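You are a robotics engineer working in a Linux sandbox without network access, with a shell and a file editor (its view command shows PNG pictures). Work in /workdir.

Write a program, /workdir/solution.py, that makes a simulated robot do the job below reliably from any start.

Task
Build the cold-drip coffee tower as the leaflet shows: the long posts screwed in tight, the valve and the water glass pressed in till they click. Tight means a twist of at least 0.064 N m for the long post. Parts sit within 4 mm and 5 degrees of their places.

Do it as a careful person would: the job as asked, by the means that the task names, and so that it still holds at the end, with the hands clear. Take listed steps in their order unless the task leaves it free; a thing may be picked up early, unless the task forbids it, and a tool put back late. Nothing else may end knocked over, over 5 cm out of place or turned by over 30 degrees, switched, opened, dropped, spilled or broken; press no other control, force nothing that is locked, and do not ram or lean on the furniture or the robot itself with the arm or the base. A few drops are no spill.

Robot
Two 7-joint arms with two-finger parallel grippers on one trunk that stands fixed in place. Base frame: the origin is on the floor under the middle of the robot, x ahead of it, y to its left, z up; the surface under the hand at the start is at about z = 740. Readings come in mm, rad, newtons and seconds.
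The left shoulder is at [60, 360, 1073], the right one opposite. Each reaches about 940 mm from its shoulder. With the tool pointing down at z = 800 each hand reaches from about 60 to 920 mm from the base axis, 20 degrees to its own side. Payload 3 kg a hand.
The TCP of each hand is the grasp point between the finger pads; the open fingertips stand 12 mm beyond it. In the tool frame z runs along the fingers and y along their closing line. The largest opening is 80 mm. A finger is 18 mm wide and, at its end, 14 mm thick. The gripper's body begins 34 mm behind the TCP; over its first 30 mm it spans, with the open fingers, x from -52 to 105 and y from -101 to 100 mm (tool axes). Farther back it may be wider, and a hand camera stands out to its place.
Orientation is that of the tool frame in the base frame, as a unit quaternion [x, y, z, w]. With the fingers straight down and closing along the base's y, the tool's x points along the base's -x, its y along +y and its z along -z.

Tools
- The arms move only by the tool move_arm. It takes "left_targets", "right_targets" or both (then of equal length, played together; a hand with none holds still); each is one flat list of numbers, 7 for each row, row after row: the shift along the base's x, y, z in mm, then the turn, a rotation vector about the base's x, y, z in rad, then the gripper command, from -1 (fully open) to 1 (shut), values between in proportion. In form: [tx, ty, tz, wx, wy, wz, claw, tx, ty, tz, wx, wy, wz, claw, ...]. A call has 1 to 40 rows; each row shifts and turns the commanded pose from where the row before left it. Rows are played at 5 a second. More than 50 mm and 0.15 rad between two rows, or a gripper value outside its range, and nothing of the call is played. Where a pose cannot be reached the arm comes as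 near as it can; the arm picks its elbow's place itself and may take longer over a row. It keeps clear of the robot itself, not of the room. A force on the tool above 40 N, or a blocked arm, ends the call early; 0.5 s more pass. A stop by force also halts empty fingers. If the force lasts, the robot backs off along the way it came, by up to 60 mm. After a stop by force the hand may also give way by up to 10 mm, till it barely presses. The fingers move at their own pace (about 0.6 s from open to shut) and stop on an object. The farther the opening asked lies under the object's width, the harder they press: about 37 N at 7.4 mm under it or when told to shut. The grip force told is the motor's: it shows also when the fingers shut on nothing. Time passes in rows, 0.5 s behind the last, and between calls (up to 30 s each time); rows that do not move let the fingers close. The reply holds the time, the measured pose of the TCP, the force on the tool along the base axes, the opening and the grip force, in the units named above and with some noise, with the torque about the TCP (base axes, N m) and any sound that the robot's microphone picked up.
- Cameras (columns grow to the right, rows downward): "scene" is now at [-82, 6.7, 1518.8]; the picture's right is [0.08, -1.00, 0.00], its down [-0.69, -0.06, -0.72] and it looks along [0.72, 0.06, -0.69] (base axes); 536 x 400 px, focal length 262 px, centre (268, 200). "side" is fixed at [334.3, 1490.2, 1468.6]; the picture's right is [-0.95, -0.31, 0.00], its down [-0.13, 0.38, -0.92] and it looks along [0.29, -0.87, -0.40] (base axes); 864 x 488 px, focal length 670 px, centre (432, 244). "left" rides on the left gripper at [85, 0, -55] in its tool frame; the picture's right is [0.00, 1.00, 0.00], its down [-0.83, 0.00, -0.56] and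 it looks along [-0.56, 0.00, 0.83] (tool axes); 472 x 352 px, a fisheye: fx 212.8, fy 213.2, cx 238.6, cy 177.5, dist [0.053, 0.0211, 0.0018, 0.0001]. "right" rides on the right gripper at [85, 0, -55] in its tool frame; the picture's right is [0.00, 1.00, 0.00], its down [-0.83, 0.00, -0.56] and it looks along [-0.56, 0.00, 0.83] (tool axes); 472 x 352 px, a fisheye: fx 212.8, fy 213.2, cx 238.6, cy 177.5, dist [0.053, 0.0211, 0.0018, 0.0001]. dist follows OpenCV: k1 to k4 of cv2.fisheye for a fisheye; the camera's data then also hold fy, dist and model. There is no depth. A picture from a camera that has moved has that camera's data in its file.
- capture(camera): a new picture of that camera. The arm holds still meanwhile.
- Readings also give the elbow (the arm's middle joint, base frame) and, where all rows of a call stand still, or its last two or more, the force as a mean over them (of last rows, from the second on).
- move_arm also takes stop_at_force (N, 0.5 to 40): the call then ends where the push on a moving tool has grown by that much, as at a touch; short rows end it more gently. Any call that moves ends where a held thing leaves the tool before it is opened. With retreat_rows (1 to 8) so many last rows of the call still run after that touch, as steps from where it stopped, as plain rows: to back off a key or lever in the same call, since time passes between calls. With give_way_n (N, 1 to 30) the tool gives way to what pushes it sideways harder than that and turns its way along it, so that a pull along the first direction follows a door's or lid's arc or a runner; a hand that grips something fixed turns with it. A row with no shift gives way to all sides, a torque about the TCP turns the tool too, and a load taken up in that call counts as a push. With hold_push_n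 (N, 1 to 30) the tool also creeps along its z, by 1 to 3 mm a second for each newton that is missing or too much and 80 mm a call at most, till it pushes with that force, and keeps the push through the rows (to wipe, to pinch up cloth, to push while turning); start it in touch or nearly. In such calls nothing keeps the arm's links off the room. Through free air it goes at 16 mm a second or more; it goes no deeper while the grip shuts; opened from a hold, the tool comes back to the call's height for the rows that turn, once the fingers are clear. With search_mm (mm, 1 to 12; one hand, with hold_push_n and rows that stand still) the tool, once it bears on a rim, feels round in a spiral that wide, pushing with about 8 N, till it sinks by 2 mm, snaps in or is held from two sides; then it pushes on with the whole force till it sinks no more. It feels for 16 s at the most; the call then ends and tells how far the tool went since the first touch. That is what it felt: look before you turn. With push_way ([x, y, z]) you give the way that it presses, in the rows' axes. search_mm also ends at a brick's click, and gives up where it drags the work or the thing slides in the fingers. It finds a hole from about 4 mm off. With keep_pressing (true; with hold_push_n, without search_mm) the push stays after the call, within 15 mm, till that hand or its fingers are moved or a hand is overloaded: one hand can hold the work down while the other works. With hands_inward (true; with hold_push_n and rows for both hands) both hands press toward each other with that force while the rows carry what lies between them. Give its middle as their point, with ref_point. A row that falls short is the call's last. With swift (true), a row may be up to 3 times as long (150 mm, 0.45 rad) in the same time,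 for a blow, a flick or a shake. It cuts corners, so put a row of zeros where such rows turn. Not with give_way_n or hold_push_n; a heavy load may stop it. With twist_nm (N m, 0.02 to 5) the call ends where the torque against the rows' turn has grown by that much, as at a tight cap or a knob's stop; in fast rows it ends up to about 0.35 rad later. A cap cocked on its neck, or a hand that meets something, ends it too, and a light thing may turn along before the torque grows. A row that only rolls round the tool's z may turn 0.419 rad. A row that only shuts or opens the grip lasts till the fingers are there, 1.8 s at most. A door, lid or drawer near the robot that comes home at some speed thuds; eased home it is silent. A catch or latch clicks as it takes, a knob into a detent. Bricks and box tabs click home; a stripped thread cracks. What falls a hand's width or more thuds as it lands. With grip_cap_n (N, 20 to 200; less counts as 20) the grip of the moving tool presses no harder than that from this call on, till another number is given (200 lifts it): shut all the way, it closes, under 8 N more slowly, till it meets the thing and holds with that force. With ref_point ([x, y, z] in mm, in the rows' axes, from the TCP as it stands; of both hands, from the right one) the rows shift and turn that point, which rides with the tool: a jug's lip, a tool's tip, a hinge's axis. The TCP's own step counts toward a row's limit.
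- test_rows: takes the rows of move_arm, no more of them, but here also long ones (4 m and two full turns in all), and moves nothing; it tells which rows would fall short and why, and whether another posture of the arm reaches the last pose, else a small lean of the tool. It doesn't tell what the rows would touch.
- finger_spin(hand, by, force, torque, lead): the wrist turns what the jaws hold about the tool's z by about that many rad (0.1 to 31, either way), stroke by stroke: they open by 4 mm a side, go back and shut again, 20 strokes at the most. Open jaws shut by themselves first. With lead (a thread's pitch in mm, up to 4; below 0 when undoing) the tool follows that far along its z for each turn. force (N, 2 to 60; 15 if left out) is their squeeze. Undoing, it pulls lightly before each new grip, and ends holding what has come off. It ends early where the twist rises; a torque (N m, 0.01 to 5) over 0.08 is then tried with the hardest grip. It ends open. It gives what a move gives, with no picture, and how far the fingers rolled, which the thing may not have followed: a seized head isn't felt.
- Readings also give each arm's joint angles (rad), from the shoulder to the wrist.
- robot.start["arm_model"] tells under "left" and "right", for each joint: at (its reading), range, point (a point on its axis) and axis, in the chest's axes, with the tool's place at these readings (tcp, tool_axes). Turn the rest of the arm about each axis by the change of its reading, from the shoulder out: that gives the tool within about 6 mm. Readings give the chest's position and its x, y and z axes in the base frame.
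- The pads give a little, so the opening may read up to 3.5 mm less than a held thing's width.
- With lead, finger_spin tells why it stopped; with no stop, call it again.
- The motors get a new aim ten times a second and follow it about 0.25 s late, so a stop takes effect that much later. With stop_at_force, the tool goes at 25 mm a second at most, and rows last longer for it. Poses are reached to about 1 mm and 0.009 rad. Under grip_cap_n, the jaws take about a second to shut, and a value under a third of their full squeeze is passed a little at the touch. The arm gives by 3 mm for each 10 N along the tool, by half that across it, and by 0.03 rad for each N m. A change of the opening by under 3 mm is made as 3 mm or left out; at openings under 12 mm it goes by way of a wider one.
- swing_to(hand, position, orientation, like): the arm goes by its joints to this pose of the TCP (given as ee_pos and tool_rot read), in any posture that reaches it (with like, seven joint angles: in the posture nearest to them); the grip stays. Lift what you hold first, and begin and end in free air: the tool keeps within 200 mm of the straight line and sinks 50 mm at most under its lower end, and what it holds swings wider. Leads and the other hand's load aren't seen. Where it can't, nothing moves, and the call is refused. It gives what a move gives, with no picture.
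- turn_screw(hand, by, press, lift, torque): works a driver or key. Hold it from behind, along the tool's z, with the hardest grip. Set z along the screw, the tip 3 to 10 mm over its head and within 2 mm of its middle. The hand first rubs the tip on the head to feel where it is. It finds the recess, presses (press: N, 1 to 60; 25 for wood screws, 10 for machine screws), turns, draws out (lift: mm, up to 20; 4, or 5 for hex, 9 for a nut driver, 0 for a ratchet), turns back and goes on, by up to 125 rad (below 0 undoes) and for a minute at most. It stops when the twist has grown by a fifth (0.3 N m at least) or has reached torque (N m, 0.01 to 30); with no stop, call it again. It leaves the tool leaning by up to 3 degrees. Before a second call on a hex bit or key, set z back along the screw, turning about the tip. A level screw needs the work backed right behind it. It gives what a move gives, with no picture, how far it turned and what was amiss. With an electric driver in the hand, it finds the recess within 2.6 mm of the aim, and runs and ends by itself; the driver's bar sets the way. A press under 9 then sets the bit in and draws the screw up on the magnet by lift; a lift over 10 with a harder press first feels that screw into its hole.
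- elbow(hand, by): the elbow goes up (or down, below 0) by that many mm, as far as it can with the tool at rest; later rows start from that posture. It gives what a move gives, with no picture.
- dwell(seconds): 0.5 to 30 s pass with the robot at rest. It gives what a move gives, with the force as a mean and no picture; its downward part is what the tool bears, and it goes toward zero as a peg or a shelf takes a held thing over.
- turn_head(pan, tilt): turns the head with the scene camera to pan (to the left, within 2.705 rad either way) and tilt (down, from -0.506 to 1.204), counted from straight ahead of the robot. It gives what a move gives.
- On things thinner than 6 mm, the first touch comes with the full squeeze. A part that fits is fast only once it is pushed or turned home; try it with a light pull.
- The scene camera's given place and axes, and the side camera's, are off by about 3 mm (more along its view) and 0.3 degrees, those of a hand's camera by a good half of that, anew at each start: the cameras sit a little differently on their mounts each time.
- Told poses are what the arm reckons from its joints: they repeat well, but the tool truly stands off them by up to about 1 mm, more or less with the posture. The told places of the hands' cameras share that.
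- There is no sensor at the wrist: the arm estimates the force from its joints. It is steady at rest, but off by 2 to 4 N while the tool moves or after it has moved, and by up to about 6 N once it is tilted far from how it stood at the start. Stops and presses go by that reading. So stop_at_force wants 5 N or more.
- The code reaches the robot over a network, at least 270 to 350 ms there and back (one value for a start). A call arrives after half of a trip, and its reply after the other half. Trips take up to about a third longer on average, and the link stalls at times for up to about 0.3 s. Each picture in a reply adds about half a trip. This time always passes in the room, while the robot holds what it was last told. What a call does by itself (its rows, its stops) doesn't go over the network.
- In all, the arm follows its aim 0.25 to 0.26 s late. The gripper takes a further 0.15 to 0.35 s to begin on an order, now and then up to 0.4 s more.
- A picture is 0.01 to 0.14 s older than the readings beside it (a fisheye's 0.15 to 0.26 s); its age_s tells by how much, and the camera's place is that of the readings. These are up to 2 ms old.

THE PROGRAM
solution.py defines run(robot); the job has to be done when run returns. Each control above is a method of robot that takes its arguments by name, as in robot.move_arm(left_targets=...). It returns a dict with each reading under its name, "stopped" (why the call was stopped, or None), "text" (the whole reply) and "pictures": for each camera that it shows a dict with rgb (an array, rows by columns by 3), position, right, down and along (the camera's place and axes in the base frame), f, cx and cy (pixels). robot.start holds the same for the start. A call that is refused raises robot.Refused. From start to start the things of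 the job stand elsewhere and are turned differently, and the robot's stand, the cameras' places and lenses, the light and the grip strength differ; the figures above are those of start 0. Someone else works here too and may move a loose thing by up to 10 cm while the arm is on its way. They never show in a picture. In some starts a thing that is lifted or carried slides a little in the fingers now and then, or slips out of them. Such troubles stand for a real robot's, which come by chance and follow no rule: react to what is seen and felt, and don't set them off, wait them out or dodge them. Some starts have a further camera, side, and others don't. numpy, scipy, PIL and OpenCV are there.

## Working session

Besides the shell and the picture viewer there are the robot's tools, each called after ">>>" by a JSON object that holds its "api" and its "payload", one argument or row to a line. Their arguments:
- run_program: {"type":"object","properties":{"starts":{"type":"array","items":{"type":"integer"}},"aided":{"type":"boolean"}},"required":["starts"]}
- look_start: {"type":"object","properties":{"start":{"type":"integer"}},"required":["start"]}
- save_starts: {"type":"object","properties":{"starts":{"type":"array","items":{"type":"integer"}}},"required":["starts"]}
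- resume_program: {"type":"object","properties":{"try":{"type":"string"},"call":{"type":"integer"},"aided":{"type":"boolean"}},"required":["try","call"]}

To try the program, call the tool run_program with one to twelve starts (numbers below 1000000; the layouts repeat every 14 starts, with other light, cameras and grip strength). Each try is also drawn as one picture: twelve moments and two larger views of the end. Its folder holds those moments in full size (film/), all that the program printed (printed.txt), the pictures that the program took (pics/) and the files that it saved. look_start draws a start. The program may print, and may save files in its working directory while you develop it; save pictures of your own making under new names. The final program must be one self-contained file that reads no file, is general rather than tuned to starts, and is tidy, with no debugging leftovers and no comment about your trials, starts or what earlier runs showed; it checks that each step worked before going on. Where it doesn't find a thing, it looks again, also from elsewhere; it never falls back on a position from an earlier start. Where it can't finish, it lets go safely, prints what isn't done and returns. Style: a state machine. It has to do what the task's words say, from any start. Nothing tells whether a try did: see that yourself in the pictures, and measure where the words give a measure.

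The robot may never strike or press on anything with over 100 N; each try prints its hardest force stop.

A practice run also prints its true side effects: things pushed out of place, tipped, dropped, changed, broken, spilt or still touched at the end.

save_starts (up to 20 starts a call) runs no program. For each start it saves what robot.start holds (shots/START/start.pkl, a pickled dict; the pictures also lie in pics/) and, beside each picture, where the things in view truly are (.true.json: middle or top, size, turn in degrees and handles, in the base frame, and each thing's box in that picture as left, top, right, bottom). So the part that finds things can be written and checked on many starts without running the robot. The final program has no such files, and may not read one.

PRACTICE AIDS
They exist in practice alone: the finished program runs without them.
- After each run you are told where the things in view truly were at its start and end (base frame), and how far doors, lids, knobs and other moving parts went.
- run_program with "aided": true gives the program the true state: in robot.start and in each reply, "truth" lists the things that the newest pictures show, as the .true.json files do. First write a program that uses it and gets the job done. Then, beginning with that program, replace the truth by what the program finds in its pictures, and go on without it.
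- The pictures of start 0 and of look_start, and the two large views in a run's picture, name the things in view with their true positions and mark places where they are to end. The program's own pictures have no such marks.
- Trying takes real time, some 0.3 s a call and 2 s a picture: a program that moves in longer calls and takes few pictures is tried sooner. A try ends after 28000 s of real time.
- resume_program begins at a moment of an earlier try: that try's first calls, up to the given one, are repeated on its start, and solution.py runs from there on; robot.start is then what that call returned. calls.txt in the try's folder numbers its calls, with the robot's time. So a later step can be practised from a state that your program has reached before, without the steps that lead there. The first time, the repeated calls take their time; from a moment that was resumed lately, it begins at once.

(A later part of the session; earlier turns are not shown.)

>>> {"api": "run_program", "payload": {
  "starts": [4,7,18,21],
  "aided": true
}}

```text
start 4: the program crashed; ended at 60 s after 38 calls; force stops 0; side effects: none; picture: runs/019_start4/film.png
truly, at the start (base frame, mm): tower base middle [728.0, 60.0, 749.0], turned -72.0 degrees; cup shelf middle [795.0, 406.0, 773.0], turned -105.0 degrees; top shelf middle [777.0, -297.0, 774.0], turned -94.0 degrees; short post middle [708.0, 286.0, 795.0], turned -105.0 degrees; short post middle [761.0, 272.0, 795.0], turned -105.0 degrees; short post middle [814.0, 257.0, 795.0], turned -105.0 degrees; coffee flask middle [604.0, -113.0, 786.0], turned 139.0 degrees; grounds cup middle [636.0, -235.0, 785.0], turned -94.0 degrees; drip screen middle [560.0, -306.0, 761.0], turned -23.0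 degrees; walnut lid middle [756.0, 210.0, 760.0], turned -10.0 degrees; long post middle [694.0, 492.0, 819.0], turned -105.0 degrees; long post middle [678.0, 435.0, 819.0], turned -105.0 degrees; long post middle [662.0, 377.0, 819.0], turned -105.0 degrees; drip valve middle [559.0, 29.0, 752.0], turned 146.0 degrees; water glass middle [906.0, -176.0, 769.0], turned -87.0 degrees; glassware board middle [726.0, -246.0, 769.0], turned -94.0 degrees
truly, at the end (base frame, mm): tower base middle [728.0, 60.0, 749.0], turned -72.0 degrees; cup shelf middle [795.0, 406.0, 773.0], turned -105.0 degrees; top shelf middle [777.0, -297.0, 774.0], turned -94.0 degrees; short post middle [708.0, 286.0, 795.0], turned -105.0 degrees; short post middle [761.0, 272.0, 795.0], turned -105.0 degrees; short post middle [814.0, 257.0, 795.0], turned -105.0 degrees; coffee flask middle [604.0, -113.0, 786.0], turned 139.0 degrees; grounds cup middle [636.0, -235.0, 785.0], turned -94.0 degrees; drip screen middle [560.0, -306.0, 761.0], turned -23.0 degrees; walnut lid middle [756.0, 210.0, 760.0], turned -10.0 degrees; long post middle [694.0, 492.0, 819.0], turned -105.0 degrees; long post middle [678.0, 435.0, 819.0], turned -105.0 degrees; long post middle [662.0, 377.0, 819.0], turned -105.0 degrees; drip valve middle [559.0, 29.0, 752.0], turned 146.0 degrees; water glass middle [906.0, -176.0, 769.0], turned -87.0 degrees; post board middle [743.0, 370.0, 754.0], turned -105.0 degrees
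Traceback (most recent call last):
  File "solution.py", line 2118, in run
    job.run(choose)
    ~~~~~~~^^^^^^^^
  File "solution.py", line 1583, in run
    save_state(self, state)  # DEBUG
    ~~~~~~~~~~^^^^^^^^^^^^^
  File "solution.py", line 2045, in save_state
    p = _P(f); p.names = {id(v): k for k, v in _named().items()}; p.dump((REC.n, state.__name__, job))
                                                                  ~~~~~~^^^^^^^^^^^^^^^^^^^^^^^^^^^^^^
AttributeError: Can't get local object 'run.<locals>.choose'

start 7: the program crashed; ended at 53 s after 38 calls; force stops 0; side effects: none; picture: runs/019_start7/film.png
truly, at the start (base frame, mm): tower base middle [728.0, 77.0, 749.0], turned -80.0 degrees; cup shelf middle [802.0, 433.0, 773.0], turned -86.0 degrees; top shelf middle [821.0, -306.0, 774.0], turned -97.0 degrees; short post middle [761.0, 291.0, 795.0], turned -86.0 degrees; short post middle [816.0, 295.0, 795.0], turned -86.0 degrees; short post middle [870.0, 299.0, 795.0], turned -86.0 degrees; coffee flask middle [627.0, -137.0, 782.0], turned -22.0 degrees; grounds cup middle [661.0, -403.0, 773.0], turned 23.0 degrees; drip screen middle [612.0, -209.0, 757.0], turned 160.0 degrees; walnut lid middle [887.0, 237.0, 760.0], turned -164.0 degrees; long post middle [679.0, 480.0, 819.0], turned -86.0 degrees; long post middle [683.0, 420.0, 819.0], turned -86.0 degrees; long post middle [687.0, 361.0, 819.0], turned -86.0 degrees; drip valve middle [594.0, 56.0, 752.0], turned 136.0 degrees; water glass middle [911.0, 77.0, 769.0], turned -116.0 degrees; post board middle [766.0, 381.0, 754.0], turned -86.0 degrees
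truly, at the end (base frame, mm): tower base middle [728.0, 77.0, 749.0], turned -80.0 degrees; cup shelf middle [802.0, 433.0, 773.0], turned -86.0 degrees; top shelf middle [821.0, -306.0, 774.0], turned -97.0 degrees; short post middle [761.0, 291.0, 795.0], turned -86.0 degrees; short post middle [816.0, 295.0, 795.0], turned -86.0 degrees; short post middle [870.0, 299.0, 795.0], turned -86.0 degrees; coffee flask middle [627.0, -137.0, 782.0], turned -22.0 degrees; grounds cup middle [661.0, -403.0, 773.0], turned 23.0 degrees; drip screen middle [612.0, -209.0, 757.0], turned 160.0 degrees; walnut lid middle [887.0, 237.0, 760.0], turned -164.0 degrees; long post middle [679.0, 480.0, 819.0], turned -86.0 degrees; long post middle [683.0, 420.0, 819.0], turned -86.0 degrees; long post middle [687.0, 361.0, 819.0], turned -86.0 degrees; drip valve middle [594.0, 56.0, 752.0], turned 136.0 degrees; water glass middle [911.0, 77.0, 769.0], turned -116.0 degrees
Traceback (most recent call last):
  File "solution.py", line 2118, in run
    job.run(choose)
    ~~~~~~~^^^^^^^^
  File "solution.py", line 1583, in run
    save_state(self, state)  # DEBUG
    ~~~~~~~~~~^^^^^^^^^^^^^
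  File "solution.py", line 2045, in save_state
    p = _P(f); p.names = {id(v): k for k, v in _named().items()}; p.dump((REC.n, state.__name__, job))
                                                                  ~~~~~~^^^^^^^^^^^^^^^^^^^^^^^^^^^^^^
AttributeError: Can't get local object 'run.<locals>.choose'

start 18: the program crashed; ended at 57 s after 38 calls; force stops 0; side effects: none; picture: runs/019_start18/film.png
truly, at the start (base frame, mm): tower base middle [728.0, 60.0, 749.0], turned -72.0 degrees; cup shelf middle [795.0, 406.0, 773.0], turned -105.0 degrees; top shelf middle [777.0, -297.0, 774.0], turned -94.0 degrees; short post middle [708.0, 286.0, 795.0], turned -105.0 degrees; short post middle [761.0, 272.0, 795.0], turned -105.0 degrees; short post middle [814.0, 257.0, 795.0], turned -105.0 degrees; coffee flask middle [604.0, -113.0, 786.0], turned 139.0 degrees; grounds cup middle [636.0, -235.0, 785.0], turned -94.0 degrees; drip screen middle [560.0, -306.0, 761.0], turned -23.0 degrees; walnut lid middle [756.0, 210.0, 760.0], turned -10.0 degrees; long post middle [694.0, 492.0, 819.0], turned -105.0 degrees; long post middle [678.0, 435.0, 819.0], turned -105.0 degrees; long post middle [662.0, 377.0, 819.0], turned -105.0 degrees; drip valve middle [559.0, 29.0, 752.0], turned 146.0 degrees; water glass middle [906.0, -176.0, 769.0], turned -87.0 degrees; glassware board middle [726.0, -246.0, 769.0], turned -94.0 degrees
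truly, at the end (base frame, mm): tower base middle [728.0, 60.0, 749.0], turned -72.0 degrees; cup shelf middle [795.0, 406.0, 773.0], turned -105.0 degrees; top shelf middle [777.0, -297.0, 774.0], turned -94.0 degrees; short post middle [708.0, 286.0, 795.0], turned -105.0 degrees; short post middle [761.0, 272.0, 795.0], turned -105.0 degrees; short post middle [814.0, 257.0, 795.0], turned -105.0 degrees; coffee flask middle [604.0, -113.0, 786.0], turned 139.0 degrees; grounds cup middle [636.0, -235.0, 785.0], turned -94.0 degrees; drip screen middle [560.0, -306.0, 761.0], turned -23.0 degrees; walnut lid middle [756.0, 210.0, 760.0], turned -10.0 degrees; long post middle [694.0, 492.0, 819.0], turned -105.0 degrees; long post middle [678.0, 435.0, 819.0], turned -105.0 degrees; long post middle [662.0, 377.0, 819.0], turned -105.0 degrees; drip valve middle [559.0, 29.0, 752.0], turned 146.0 degrees; water glass middle [906.0, -176.0, 769.0], turned -87.0 degrees; post board middle [743.0, 370.0, 754.0], turned -105.0 degrees
Traceback (most recent call last):
  File "solution.py", line 2118, in run
    job.run(choose)
    ~~~~~~~^^^^^^^^
  File "solution.py", line 1583, in run
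    save_state(self, state)  # DEBUG
    ~~~~~~~~~~^^^^^^^^^^^^^
  File "solution.py", line 2045, in save_state
    p = _P(f); p.names = {id(v): k for k, v in _named().items()}; p.dump((REC.n, state.__name__, job))
                                                                  ~~~~~~^^^^^^^^^^^^^^^^^^^^^^^^^^^^^^
AttributeError: Can't get local object 'run.<locals>.choose'

start 21: the program crashed; ended at 54 s after 38 calls; force stops 0; side effects: none; picture: runs/019_start21/film.png
truly, at the start (base frame, mm): tower base middle [728.0, 77.0, 749.0], turned -80.0 degrees; cup shelf middle [802.0, 433.0, 773.0], turned -86.0 degrees; top shelf middle [821.0, -306.0, 774.0], turned -97.0 degrees; short post middle [761.0, 291.0, 795.0], turned -86.0 degrees; short post middle [816.0, 295.0, 795.0], turned -86.0 degrees; short post middle [870.0, 299.0, 795.0], turned -86.0 degrees; coffee flask middle [627.0, -137.0, 782.0], turned -22.0 degrees; grounds cup middle [661.0, -403.0, 773.0], turned 23.0 degrees; drip screen middle [612.0, -209.0, 757.0], turned 160.0 degrees; walnut lid middle [887.0, 237.0, 760.0], turned -164.0 degrees; long post middle [679.0, 480.0, 819.0], turned -86.0 degrees; long post middle [683.0, 420.0, 819.0], turned -86.0 degrees; long post middle [687.0, 361.0, 819.0], turned -86.0 degrees; drip valve middle [594.0, 56.0, 752.0], turned 136.0 degrees; water glass middle [911.0, 77.0, 769.0], turned -116.0 degrees; glassware board middle [773.0, -252.0, 769.0], turned -97.0 degrees
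truly, at the end (base frame, mm): tower base middle [728.0, 77.0, 749.0], turned -80.0 degrees; cup shelf middle [802.0, 433.0, 773.0], turned -86.0 degrees; top shelf middle [821.0, -306.0, 774.0], turned -97.0 degrees; short post middle [761.0, 291.0, 795.0], turned -86.0 degrees; short post middle [816.0, 295.0, 795.0], turned -86.0 degrees; short post middle [870.0, 299.0, 795.0], turned -86.0 degrees; coffee flask middle [627.0, -137.0, 782.0], turned -22.0 degrees; grounds cup middle [661.0, -403.0, 773.0], turned 23.0 degrees; drip screen middle [612.0, -209.0, 757.0], turned 160.0 degrees; walnut lid middle [887.0, 237.0, 760.0], turned -164.0 degrees; long post middle [679.0, 480.0, 819.0], turned -86.0 degrees; long post middle [683.0, 420.0, 819.0], turned -86.0 degrees; long post middle [687.0, 361.0, 819.0], turned -86.0 degrees; drip valve middle [594.0, 56.0, 752.0], turned 136.0 degrees; water glass middle [911.0, 77.0, 769.0], turned -116.0 degrees
Traceback (most recent call last):
  File "solution.py", line 2118, in run
    job.run(choose)
    ~~~~~~~^^^^^^^^
  File "solution.py", line 1583, in run
    save_state(self, state)  # DEBUG
    ~~~~~~~~~~^^^^^^^^^^^^^
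  File "solution.py", line 2045, in save_state
    p = _P(f); p.names = {id(v): k for k, v in _named().items()}; p.dump((REC.n, state.__name__, job))
                                                                  ~~~~~~^^^^^^^^^^^^^^^^^^^^^^^^^^^^^^
AttributeError: Can't get local object 'run.<locals>.choose'
```

```bash
cd /workdir && ls && wc -l src/*.py && cat mk.sh && cat dev/harness.py && cat dev/x3.py
```

```text
dev
mk.sh
nt.sh
pics
py
rs.sh
runs
shots
solution.py
src
start0
v
    86 src/s0_base.py
   233 src/s1_shapes.py
    50 src/s2_scene.py
   430 src/s3_vision.py
   204 src/s4_world.py
   167 src/s5_arm.py
   215 src/s6_plan.py
   163 src/s7_hand.py
   449 src/s8_job.py
  1997 total
#!/bin/bash
# mk.sh clean      -> clean solution.py
# mk.sh [dev/x.py] -> with harness (and that experiment)
cd /workdir
if [ "$1" = clean ]; then cat src/s*.py | grep -v '# DEBUG$' > solution.py; else cat src/s*.py dev/harness.py "$@" > solution.py; fi
python3 -m py_compile solution.py && rm -rf __pycache__ && wc -l solution.py


# ---- dev harness (never part of the final file)
import pickle as _pk, time as _tm, traceback as _tb
np.set_printoptions(suppress=True, precision=2, linewidth=200)
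REC = None
def note(*a):
    out = ['%.2f' % x if isinstance(x, (float, np.floating)) else str(x).replace('  ', ' ').replace('[ ', '[') for x in a]
    if REC is None: return print(*out)
    print(('%d %.0fs' % (REC.n, REC.time)) if a[0] == '==' else '    ', *out, file=REC.notes, flush=True)
def describe(h):
    if h.cost == np.inf: return 'NONE'
    G = inv(h.part) @ h.tool
    return '%s c%.1f tilt%.0f phi%.0f h%.0f' % (h.hand.side[0], h.cost, np.degrees(angle_between(h.tool[:3, 2], -Z)), np.degrees(np.arctan2(G[2, 0], -G[2, 2])), (G @ [0, 0, 3.5, 1])[2])
TN = {'base': 'tower base', 'flask': 'coffee flask', 'valve': 'drip valve', 'lid': 'walnut lid'}
def check_truth(w, name=None):
    if REC is None: return
    REC.dump(w)
    tt = REC.truth['things'] if isinstance(REC.truth, dict) and REC.truth else REC.truth
    out = []
    for n in ([name, 'base'] if name else PARTS):
        c = [t for t in tt if t['name'] == TN.get(n, n.rstrip(' 123'))]
        if c and n in w.things:
            t = min(c, key=lambda t: norm(w[n].middle - t['centre'])); e = t['centre'] - w[n].middle
            if name or norm(e) > 3: out.append('%s %s %d' % (n, e.round(1), t['tilt']))
    if out: note('TRUTH', *out)
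def against_truth(thing):
    if REC is None or not REC.truth: return ''
    tt = REC.truth['things'] if isinstance(REC.truth, dict) else REC.truth
    c = [t for t in tt if t['name'] == TN.get(thing.name, thing.name.rstrip(' 123'))]
    if not c: return ''
    t = min(c, key=lambda t: norm(thing.middle - t['centre'])); e = t['centre'] - thing.middle; d = t['tilt'] - np.degrees(angle_between(thing.axis, Z))
    yaw = (t['yaw'] + {'top shelf': 150}.get(thing.name, 90) - np.degrees(np.arctan2(thing.T[1, 0], thing.T[0, 0])) + 60) % 120 - 60 if thing.name in DISCS else 0
    return 'WRONG %s tilt %.0f yaw %.1f' % (e.round(1), d, yaw) if norm(e) > 3 or abs(d) > 3 or abs(yaw) > 1.3 else ''
def _named():
    return {k: v for k, v in globals().items() if isinstance(v, Model) or (isinstance(v, type) and v.__module__ == Model.__module__)}
class _P(_pk.Pickler):
    def persistent_id(s, o):
        if isinstance(o, Recorder): return 'REC'
        if isinstance(o, (Model, type)): return s.names.get(id(o))
class _U(_pk.Unpickler):
    def persistent_load(s, k): return REC if k == 'REC' else globals()[k]
def save_state(job, state):
    note('==', state.__name__, job.name)
    keep = [(h.eye, h.eye.hands, h.eye.rays, h.eye.rim) for h in job.hands]
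    for e, *_ in keep: e.hands, e.rays, e.rim = {}, None, None
    with open('states.pkl', 'ab') as f:
        p = _P(f); p.names = {id(v): k for k, v in _named().items()}; p.dump((REC.n, state.__name__, job))
    for e, a, b, c in keep: e.hands, e.rays, e.rim = a, b, c
def load_states(folder):
    out = []
    with open(folder + '/states.pkl', 'rb') as f:
        while True:
            try: out.append(_U(f).load())
            except EOFError: return out
def revive(job):
    for h in job.hands:
        e = h.eye
        xy = (grid(np.arange(e.shape[0]), np.arange(e.shape[1]))[:, ::-1] * 2 + 0.5 - e.centre) / e.focal
        angles = np.linspace(0, 1.6, 200); angle = np.interp(norm(xy, axis=1), e.bend(angles), angles)
        e.rays = np.c_[unit(xy) * np.sin(angle)[:, None], np.cos(angle)]; e.rim = angle > 1.06
    return job
RESUME = None
def resume(robot):
    if RESUME is None: return False
    folder, call = RESUME[:2]
    n, name, job = [s for s in load_states(folder) if s[0] == call][RESUME[2] if len(RESUME) > 2 else 0]
    REC.n = call; revive(job)
    if 'experiment' in globals(): experiment(job)
    else: job.run(getattr(job, name))
    return True
class Recorder:
    def __init__(s, robot):
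        global REC
        REC = s
        s._r, s.start, s.Refused, s.f, s.n, s.time, s.truth = robot, robot.start, robot.Refused, open('log.pkl', 'wb'), 0, 0, {}
        s.notes = open('notes.txt', 'w')
        s.keep('start', {}, robot.start)
    def dump(s, w):
        with open('worlds.pkl', 'ab') as f: _pk.dump((s.n, {n: t.T for n, t in list(w.things.items()) + ([('table', w.table)] if w.table else [])}, list(w.built)), f)
    def keep(s, name, k, r):
        _pk.dump((name, k, r), s.f); s.f.flush()
        if isinstance(r, dict):
            s.time = r.get('time', s.time); s.last = r
            if r.get('truth'): s.truth = r['truth']
    def __getattr__(s, name):
        def f(**k):
            try: r = getattr(s._r, name)(**k)
            except s.Refused as e:
                note('REFUSED', name, str(e)); raise
            s.n += 1; s.keep(name, k, r)
            if r.get('stopped'): note('[%d] %s: %s' % (s.n, name, r['stopped'][:110]))
            for key in r:
                if 'sound' in key or 'hear' in key: note('[%d] %s: %s' % (s.n, key, r[key]))
            return r
        return f
_print = print
def print(*a, **k):
    _print(*a, **k)
    if REC is not None and 'file' not in k: _print('!!', *a, file=REC.notes, flush=True)


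def run(robot):
    robot = Recorder(robot)
    job = Job(robot)
    job.survey()
    name = 'water glass'
    left = [2]

    def choose():
        check_truth(job.world, name) if name in job.world.things else None
        left[0] -= 1
        if name not in job.world.things: return job.search
        if left[0] < 0 or job.moves[name]:
            job.hand.look(); check_truth(job.world, name); return None
        job.name = name
        hold, target = job.plan_aside(name)
        print(describe(hold), target.middle, target.axis)
        return job.grasp if job.take_on(name, hold, target) else None
    job.choose = choose
    job.run(choose)
```

```bash
cd /workdir && cat src/s8_job.py
```

```text
# ------------------------------------------------------------------------------------------------ the job

PATIENCE = 10


class Groping:
    """Where a seat may truly be, against where it was seen, as tries at it fail."""

    def __init__(self, play, turns):
        errors = np.random.default_rng(0).normal(size=(900, 3)) * np.resize([1, 1, 2], (900, 1)) * (0.5 + 0.4 * play)
        self.poses = frame(errors * [1, 1, 0], turn(Z, errors[:, 2] / 62 * turns))
        self.play, self.marks, self.chance, self.best = play, circle_of_three(0) * np.array(turns), np.ones(900), np.eye(4)
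        self.catches = np.array([self.caught(T) for T in self.poses])

    def caught(self, T):
        return norm((place(self.poses, self.marks) - place(T, self.marks))[..., :2], axis=-1).max(-1) < self.play

    def rule_out(self, T):
        self.chance[self.caught(T)] *= 0.15
        self.best = self.poses[(self.catches @ self.chance).argmax()]


class Job:
    """The state machine: each state is a method that gives the next one."""

    def __init__(self, robot):
        self.hands, self.world = [Hand(robot, side) for side in ('right', 'left')], World()
        self.hand, self.name, self.hold, self.target, self.seating = self.hands[0], 'base', None, None, False
        self.troubles, self.moves, self.turned = Counter(), Counter(), {}
        self.unforeseen, self.down = LOOSE_PARTS[1:], Z

    def run(self, state):
        while state:
            try:
                save_state(self, state)  # DEBUG
                state = state()
            except Trouble as trouble:
                print(f'{self.name}: {trouble}')
                self.troubles[self.name] += 1
                state = self.recover if self.troubles[self.name] < PATIENCE + 3 else self.give_up

    def use(self, hand):
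        for other in self.hands:
            if other is not hand:
                other.park(self.world.others())
        self.hand = hand or self.hand

    def look(self):
        """Takes a picture with the working hand and finds its load in it."""
        hand, view = self.hand, self.hand.look()
        downs, self.down = np.array([self.down, -hand.T[2, :3]]), -hand.T[2, :3]
        if hand.load:
            if hand.gap < SHUT_GAP:
                raise Trouble('it has slipped out')
            thing, sureness = fit_held(hand.held, view, downs)
            note('load', sureness, (inv(hand.T) @ thing.T)[:3, 3] - hand.load.T[:3, 3], np.degrees(angle_between(thing.axis, hand.held.axis)), 'gap', hand.gap, against_truth(thing))  # DEBUG
            hand.load, view.held = thing.at(inv(hand.T) @ thing.T), [thing]
        return view

    def lost(self, why):
        """Forgets where the part is, so that it will be looked for."""
        self.hand.load = None
        self.world.things.pop(self.name, None)
        self.turned.pop(self.name, None)
        return Trouble(why)

    def toll(self, places):
        """Loads are carried low and well within the table's front edge."""
        within = (places - self.world.table.T[:3, 3]) @ self.world.table.T[:3, 0]
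        return np.maximum(places[..., 2] - TABLE_Z - 70, 0) / 30 + np.clip((60 - within) / 10, 0, 15)

    def back_off(self, distance=60):
        """Draws the empty hand back along its fingers, or else upwards."""
        hand, T = self.hand, self.hand.aim
        ways = np.array([backed(T, distance), raised(backed(T, distance / 2), distance / 2), raised(T, distance)])
        room = np.min([clearance(carried(T + share * (ways - T), hand.balls()), self.world.others(), 5)
                       for share in (0.2, 0.4, 0.7, 1)], 0)
        hand.move(ways[(np.where(hand.arm.postures(ways, hand.q)[1] < np.inf, room, -99) - [0, 1, 1.5]).argmax()], 15)

    def widest_gap(self, tool, width):
        """The opening that leaves as much room between the fingers as round them."""
        plays = np.array([PLAY, 11, 15, 22])
        gaps = np.minimum(width + plays, FULL_GAP)
        poses = np.array([backed(tool, back) for back in (0, 15, 30, 50)])
        room = [clearance(carried(poses, hand_balls(round(gap))), self.world.others(self.name), 12).min() for gap in gaps]
        return gaps[np.minimum(plays / 2, room).argmax()]

    def let_go(self):
        hand = self.hand
        self.world.put(hand.held)
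        hand.grip(self.widest_gap(hand.T, max(self.hold.width, hand.gap)))
        hand.load = None
        self.back_off()

    def survey(self):
        """Looks over the whole table, from further places if something is missing."""
        unknown, views = [Thing('unknown', Model(Block((0, -800, 0), (800, 800, 160))), frame((480, 0, TABLE_Z)))], []
        for x, ys in ((700, (120, 380)), (620, (20, 260)), (760, (220, 500))):
            for hand in self.hands:
                for y in ys:
                    views += hand.scan(np.array([x, y * hand.outward, 0]), unknown)
                hand.park(unknown)
                balance([view for view in views if view.eye is hand.eye])
            if not self.world.understand(views):
                break
        check_truth(self.world)  # DEBUG
        return self.draw_base if self.world.table else self.give_up

    def draw_base(self):
        """Draws the base a little nearer by its recess, if its holes are too far off."""
        shift, hold = plan_base(self.world, self.hands)
        note('shift', shift, hold.cost)  # DEBUG
        if norm(shift) == 0 or not hold.hand or self.moves['base']:
            return self.choose
        self.use(hold.hand)
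        hand, start = self.hand, self.world['base'].T
        hand.set_gap(hold.width + PLAY)
        hand.travel(raised(hold.tool, 60), self.world.others())
        self.world.refit_tower([self.look()])
        tool = self.world['base'].T @ inv(start) @ hold.tool
        hand.move(raised(tool, 12), 20)
        hand.move(tool, 3, stop_at_force=8)
        if hand.near(tool, 3):
            self.moves['base'] += 1
            hand.move(frame(shift + 4 * unit(shift)) @ tool, 5, stop_at_force=25)
            hand.move(frame(-3 * unit(shift)) @ hand.T, 5)
        self.world.set_base(frame((hand.T - tool)[:3, 3]) @ self.world['base'].T)
        hand.move(raised(hand.T, 90), 25)
        base, views = self.world['base'], [self.look()]
        base, sureness = best_pose(base, *guesses(BASE, base.middle, 0), views, self.world.others('base'), flat=True)
        note('base', sureness, base.middle - self.world['base'].middle)  # DEBUG
        if sureness < SURE:
            return self.survey
        self.world.set_base(base.T)
        return self.choose

    def choose(self):
        """Plans the next step of the leaflet, or a move that makes room for it or for a later one."""
        world, left = self.world, [name for name in STEPS if name not in self.world.built]
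        if not left or max(self.troubles.values(), default=0) >= PATIENCE:
            return self.finish
        for self.name in left:
            if self.name not in world.things and (self.name == left[0] or self.troubles[self.name] < 3):
                return self.search
        self.name = name = left[0]
        if name in self.turned:
            return self.reach_post
        while world.built and self.unforeseen:
            if self.foresee(self.unforeseen[0]):
                return self.grasp
            self.unforeseen.pop(0)
        seat = world.seat(name)
        self.hold, self.target = plan(world, self.hands, world[name], seat, world.others(name))
        self.seating = self.target is seat
        note('plan', name, describe(self.hold), 'seat' if self.seating else self.target.middle)  # DEBUG
        if self.hold.hand or self.make_room(name):
            return self.grasp
        self.troubles[name] += 2
        raise self.lost('no hand can get at it')

    def plan_aside(self, name, without=(), shun=None):
        world = self.world
        return plan(world, self.hands, world[name], world.seat(name), world.others(name, *without), world.later(name), shun)

    def take_on(self, name, hold, target):
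        """Makes moving a part aside the next thing to do, if there is a hold for that."""
        if hold.hand and self.moves[name] < 4:
            note('aside', name, describe(hold), target.middle)  # DEBUG
            self.name, self.hold, self.target, self.seating = name, hold, target, False
            self.moves[name] += 1
            return True
        return False

    def foresee(self, name):
        """Plans to move a part now if the tower would be in the way of getting it later."""
        world = self.world
        if name not in world.things:
            return False
        cost = plan(world, self.hands, world[name], world.seat(name), world.later(name))[0].cost
        note('foresee', name, cost) if cost > 6 else None  # DEBUG
        if cost < 10:
            return False
        hold, target = self.plan_aside(name)
        return self.take_on(name, hold, target) if hold.cost < cost - 2 else cost == np.inf and self.make_room(name)

    def make_room(self, name):
        """Plans to move a loose neighbour that keeps the hands from a part."""
        world, spot = self.world, self.world[name].middle
        loose = [thing for thing in world.others(name, *world.built) if thing.name in LOOSE_PARTS]
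        for other in sorted(loose, key=lambda thing: norm(thing.middle - spot))[:3]:
            if self.plan_aside(name, [other.name])[0].hand and self.take_on(other.name, *self.plan_aside(other.name, shun=spot)):
                return True
        return False

    def search(self):
        """Looks for a part that has gone: first where the hand is, then all over the table."""
        last, views = self.hand.T[:3, 3], []
        points = sorted(grid([680], [-380, -130, 130, 380], [0]), key=lambda point: norm(point - last))
        for point in [last] + points:
            self.use(min(self.hands, key=lambda hand: norm(hand.arm.shoulder - point)) if views else self.hand)
            views += self.hand.scan(point, self.world.others())
            if views and not self.world.find([self.name], views):
                note('found', self.world.debug[-1])  # DEBUG
                check_truth(self.world, self.name)  # DEBUG
                return self.choose
        self.troubles[self.name] += 2
        raise Trouble('it is nowhere to be seen')

    def grasp(self):
        """Goes to the part, looking as it gets nearer, and shuts the fingers on it."""
        world, name, hold = self.world, self.name, self.hold
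        self.use(hold.hand)
        hand, grip, tool, views = self.hand, inv(hold.part) @ hold.tool, hold.tool, []
        hand.set_gap(self.widest_gap(tool, hold.width))
        hand.travel(backed(tool, 70), self.world.others())
        for back in (35, 15):
            views.append(self.look())
            sureness = world.follow(name, views)
            part = alike(world[name].T, PARTS[name], hold.part)
            tool = part @ grip
            moved = norm((tool - hold.tool)[:3, 3]) > 7 or angle_between(part[:3, 2], hold.part[:3, 2]) > 0.2
            if sureness < (CERTAIN - 0.1 if moved else SURE - 0.07):
                raise self.lost('it is no longer there')
            if moved:
                raise Trouble('it lies otherwise than it did')
            hand.feel(backed(tool, back))
        hand.move(tool, 4, stop_at_force=8)
        if not hand.near(tool, 4):
            raise Trouble('the fingers met something')
        self.look()
        load = world[name].at(frame((inv(tool) @ hand.T)[1, 3] * Y) @ inv(hand.T) @ part)
        at = (inv(tool) @ hand.T)[:3, 3]  # DEBUG
        hand.grip(hold.width + 3)
        hand.grip(0)
        note('gap', hand.gap - hold.width, at)  # DEBUG
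        if not -5 < hand.gap - hold.width < 3:
            hand.grip(hold.width + PLAY)
            raise self.lost('the fingers did not close on it as they should')
        hand.load = load
        del world.things[name]
        return self.lift

    def lift(self):
        hand = self.hand
        for _ in range(3):
            stopped = hand.move(raised(hand.aim, rise(hand.held, self.world.others())), 10)
            self.look()
            if stopped:
                raise Trouble(stopped)
            if rise(hand.held, self.world.others()) < 12:
                break
        return self.carry

    def carry(self):
        """Takes the load to a little above where it goes."""
        hand, things = self.hand, self.world.others()
        hold = plan_setting(hand, self.target, things)
        note('setting', describe(hold))  # DEBUG
        if not hold.hand:
            return self.find_rest
        self.target = self.target.at(hold.part)
        hand.travel(raised(hold.tool, rise(self.target, things) + 22), things, self.toll)
        return self.insert if self.seating else self.lay

    def find_rest(self):
        """Chooses a place to lay the load down: so that it rests, or else in any way."""
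        hand, things = self.hand, self.world.others()
        self.moves[self.name] += 1
        for rests in (None, {slant: slant for slant in range(0, 181, 15)}):
            stops = [stop for stop, _ in resting_places(self.world, hand.held, things, [hand], rests=rests)]
            costs = [plan_setting(hand, stop, things).cost for stop in stops]
            if min(costs, default=np.inf) < np.inf and self.moves[self.name] < 2 * PATIENCE:
                self.target, self.seating = stops[np.argmin(costs)], False
                return self.carry
        return self.give_up

    def lay(self):
        """Sets the load down on a flat top."""
        hand = self.hand
        self.look()
        hand.feel(raised(alike(self.target.T, self.target.model, hand.held.T) @ inv(hand.load.T), 6))
        hand.lower(25, 5)
        self.let_go()
        return self.choose

    def insert(self):
        """Lowers the load into its seat. Where it meets a rim, it tries the likeliest spot that is left."""
        hand, name, step, views = self.hand, self.name, STEPS[self.name], []
        for height in (rise(self.target, self.world.others()), step.depth + 6):
            views.append(self.look())
            seat = alike(self.world.true_seat(name, views), PARTS[name], hand.held.T)
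            hand.feel(raised(seat @ inv(hand.load.T), height))
        self.target, groping = self.target.at(seat), Groping(step.play, name in DISCS)
        for _ in range(16):
            hand.feel(raised(seat @ groping.best @ inv(hand.load.T), step.depth + 4))
            touched = hand.lower(step.depth + 14, 11 if name in DISCS else 7)
            note('peck', groping.best[:2, 3], np.degrees(groping.best[1, 0]), '->', (inv(seat) @ hand.held.T)[:3, 3], touched)  # DEBUG
            if touched and self.height() < step.depth - 3.5:
                return self.press
            groping.rule_out(inv(seat) @ hand.held.T)
            hand.move(raised(hand.aim, max(step.depth + 5 - self.height(), 5)), 5)
            self.look()
        raise Trouble('it does not go in')

    def height(self):
        """How high the load is above its seat."""
        return (self.hand.held.T - self.target.T)[2, 3]

    def press(self):
        """Pushes the load, which has entered its seat, home: till it clicks, or else till it is down."""
        hand, clicks = self.hand, STEPS[self.name].clicks
        slack, hand.heard = 2.5 + THREAD * (self.name in LONG_POSTS), ''
        for force in (30, 34, 37) if clicks else (12, 18):
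            if 'snap' in hand.heard if clicks else self.height() < slack:
                break
            hand.lower(self.height() + 20, force)
            hand.move(raised(hand.T, 0.5))
            self.look()
            note('press', self.height())  # DEBUG
        if 'snap' not in hand.heard and self.height() > slack + 1:
            raise Trouble('it does not go home')
        if self.name in LONG_POSTS:
            self.turned[self.name] = 0
            return self.reach_post
        self.let_go()
        return self.accept if 'snap' in hand.heard else self.check

    def reach_post(self):
        """Brings a hand straight above a long post that stands in its hole."""
        world, name, hand = self.world, self.name, self.hand
        if hand.load:
            world.set_base(frame((hand.held.T - world.seat(name).T)[:3, 3]) @ world['base'].T)
            if angle_between(hand.T[:3, 2], -Z) < 0.05 and norm((hand.T - hand.held.T)[:2, 3]) < 4:
                hand.load = None
                world.put(world.seat(name))
                return self.screw
            self.let_go()
        world.put(world.seat(name))
        hold = plan_screwing(self.hands, world[name], world.others(name))
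        if not hold.hand:
            raise Trouble('no hand can get above it')
        self.use(hold.hand)
        self.hand.set_gap(34)
        self.hand.travel(raised(hold.tool, 50), self.world.others())
        world.refit_tower([self.look()])
        world.put(world.seat(name))
        self.hand.feel(frame(world[name].T[:3, 3] - hold.part[:3, 3]) @ hold.tool)
        return self.screw

    def wind_back(self):
        """Opens the fingers round the post and rolls the hand back as far as it goes."""
        hand = self.hand
        hand.grip(28)
        hand.roll(hand.roll_room()[0])
        hand.move(frame(self.world[self.name].T[:3, 3] + SCREW_GRIP * Z, axes(-Z, hand.T[:3, 0])), 5)

    def screw(self):
        """Turns a long post down, stroke by stroke, as far as it surely runs free."""
        hand, name = self.hand, self.name
        while self.turned[name] < FREE_RUN - 0.3:
            self.wind_back()
            hand.grip(0)
            if abs(hand.gap - 14) > 3:
                hand.grip(28)
                raise self.lost('it is not between the fingers')
            angle = hand.roll(min(hand.roll_room()[1], FREE_RUN - self.turned[name]), 0.3, PITCH)
            self.turned[name] += angle
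            note('stroke', angle, hand.T[:3, 3] - self.world[name].T[:3, 3]) if norm((hand.T - self.world[name].T)[:2, 3]) > 1.5 or angle < 2 else None  # DEBUG
            if angle < 0.2:
                raise Trouble('the hand cannot turn it')
        return self.tighten

    def tighten(self):
        """Turns a long post on till its twist rises, and then again to see that it goes no further."""
        hand, name = self.hand, self.name
        for _ in range(10):
            self.wind_back()
            reply = hand.call('finger_spin', hand=hand.side, by=4, force=20, torque=TIGHT, lead=PITCH)
            hand.set_gap(hand.gap)
            self.turned[name] += reply['fingers rolled']
            note('spin', reply['fingers rolled'], self.turned[name], reply['strokes'], hand.T[:3, 3] - self.world[name].T[:3, 3])  # DEBUG
            self.world.set_base(frame((hand.T - self.world[name].T)[:3, 3]) @ self.world['base'].T)
            self.world.put(self.world.seat(name))
            if 'twist' in (reply['stopped'] or '') and reply['fingers rolled'] < 0.6:
                self.back_off()
                return self.accept
        raise Trouble('it does not get tight')

    def check(self):
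        """Looks whether a part sits in its seat, and if in doubt from all round."""
        world, name, hand = self.world, self.name, self.hand
        if world.sits(name, [self.look()]) or world.sits(name, hand.scan(world['base'].middle, self.world.others())):
            return self.accept
        raise self.lost('it is not in its seat')

    def accept(self):
        """Counts a part as built."""
        world, name = self.world, self.name
        world.built.append(name)
        world.put(world.seat(name))
        if name in LONG_POSTS:
            world.refit_tower([self.look()])
        check_truth(world, name)  # DEBUG
        return self.choose

    def recover(self):
        """Gets the hand free after a step has gone wrong. A load is tried once more and then laid down."""
        hand = self.hand
        if hand.load and hand.gap < SHUT_GAP:
            self.lost('it has slipped out')
        if hand.load:
            hand.move(raised(hand.aim, rise(hand.held, self.world.others())), 10)
            self.look()
            again = self.seating and self.troubles[self.name] % 2 and self.troubles[self.name] < PATIENCE
            return self.carry if again else self.find_rest
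        if not self.world.table:
            return self.survey if self.troubles[self.name] < 3 else self.give_up
        if self.name in self.turned:
            hand.grip(28)
        if clearance(carried(hand.T, hand.balls()), self.world.others()) < 20:
            self.back_off(40)
        return self.choose

    def finish(self):
        self.use(None)
        return self.report

    def give_up(self):
        """Sets down what is held, right where the hand is, and draws the hands back as far as that works."""
        with suppress(Trouble):
            if self.hand.load:
                for _ in range(10):
                    if self.hand.lower(50, 5):
                        break
                self.let_go()
            if self.world.table:
                self.use(None)
        return self.report

    def report(self):
        left = [name for name in STEPS if name not in self.world.built]
        print('Not done: ' + ', '.join(left) if left else 'The tower is built.')


def run(robot):
    robot = Recorder(robot)  # DEBUG
    if resume(robot): return  # DEBUG
    job = Job(robot)
    job.run(job.survey)
```

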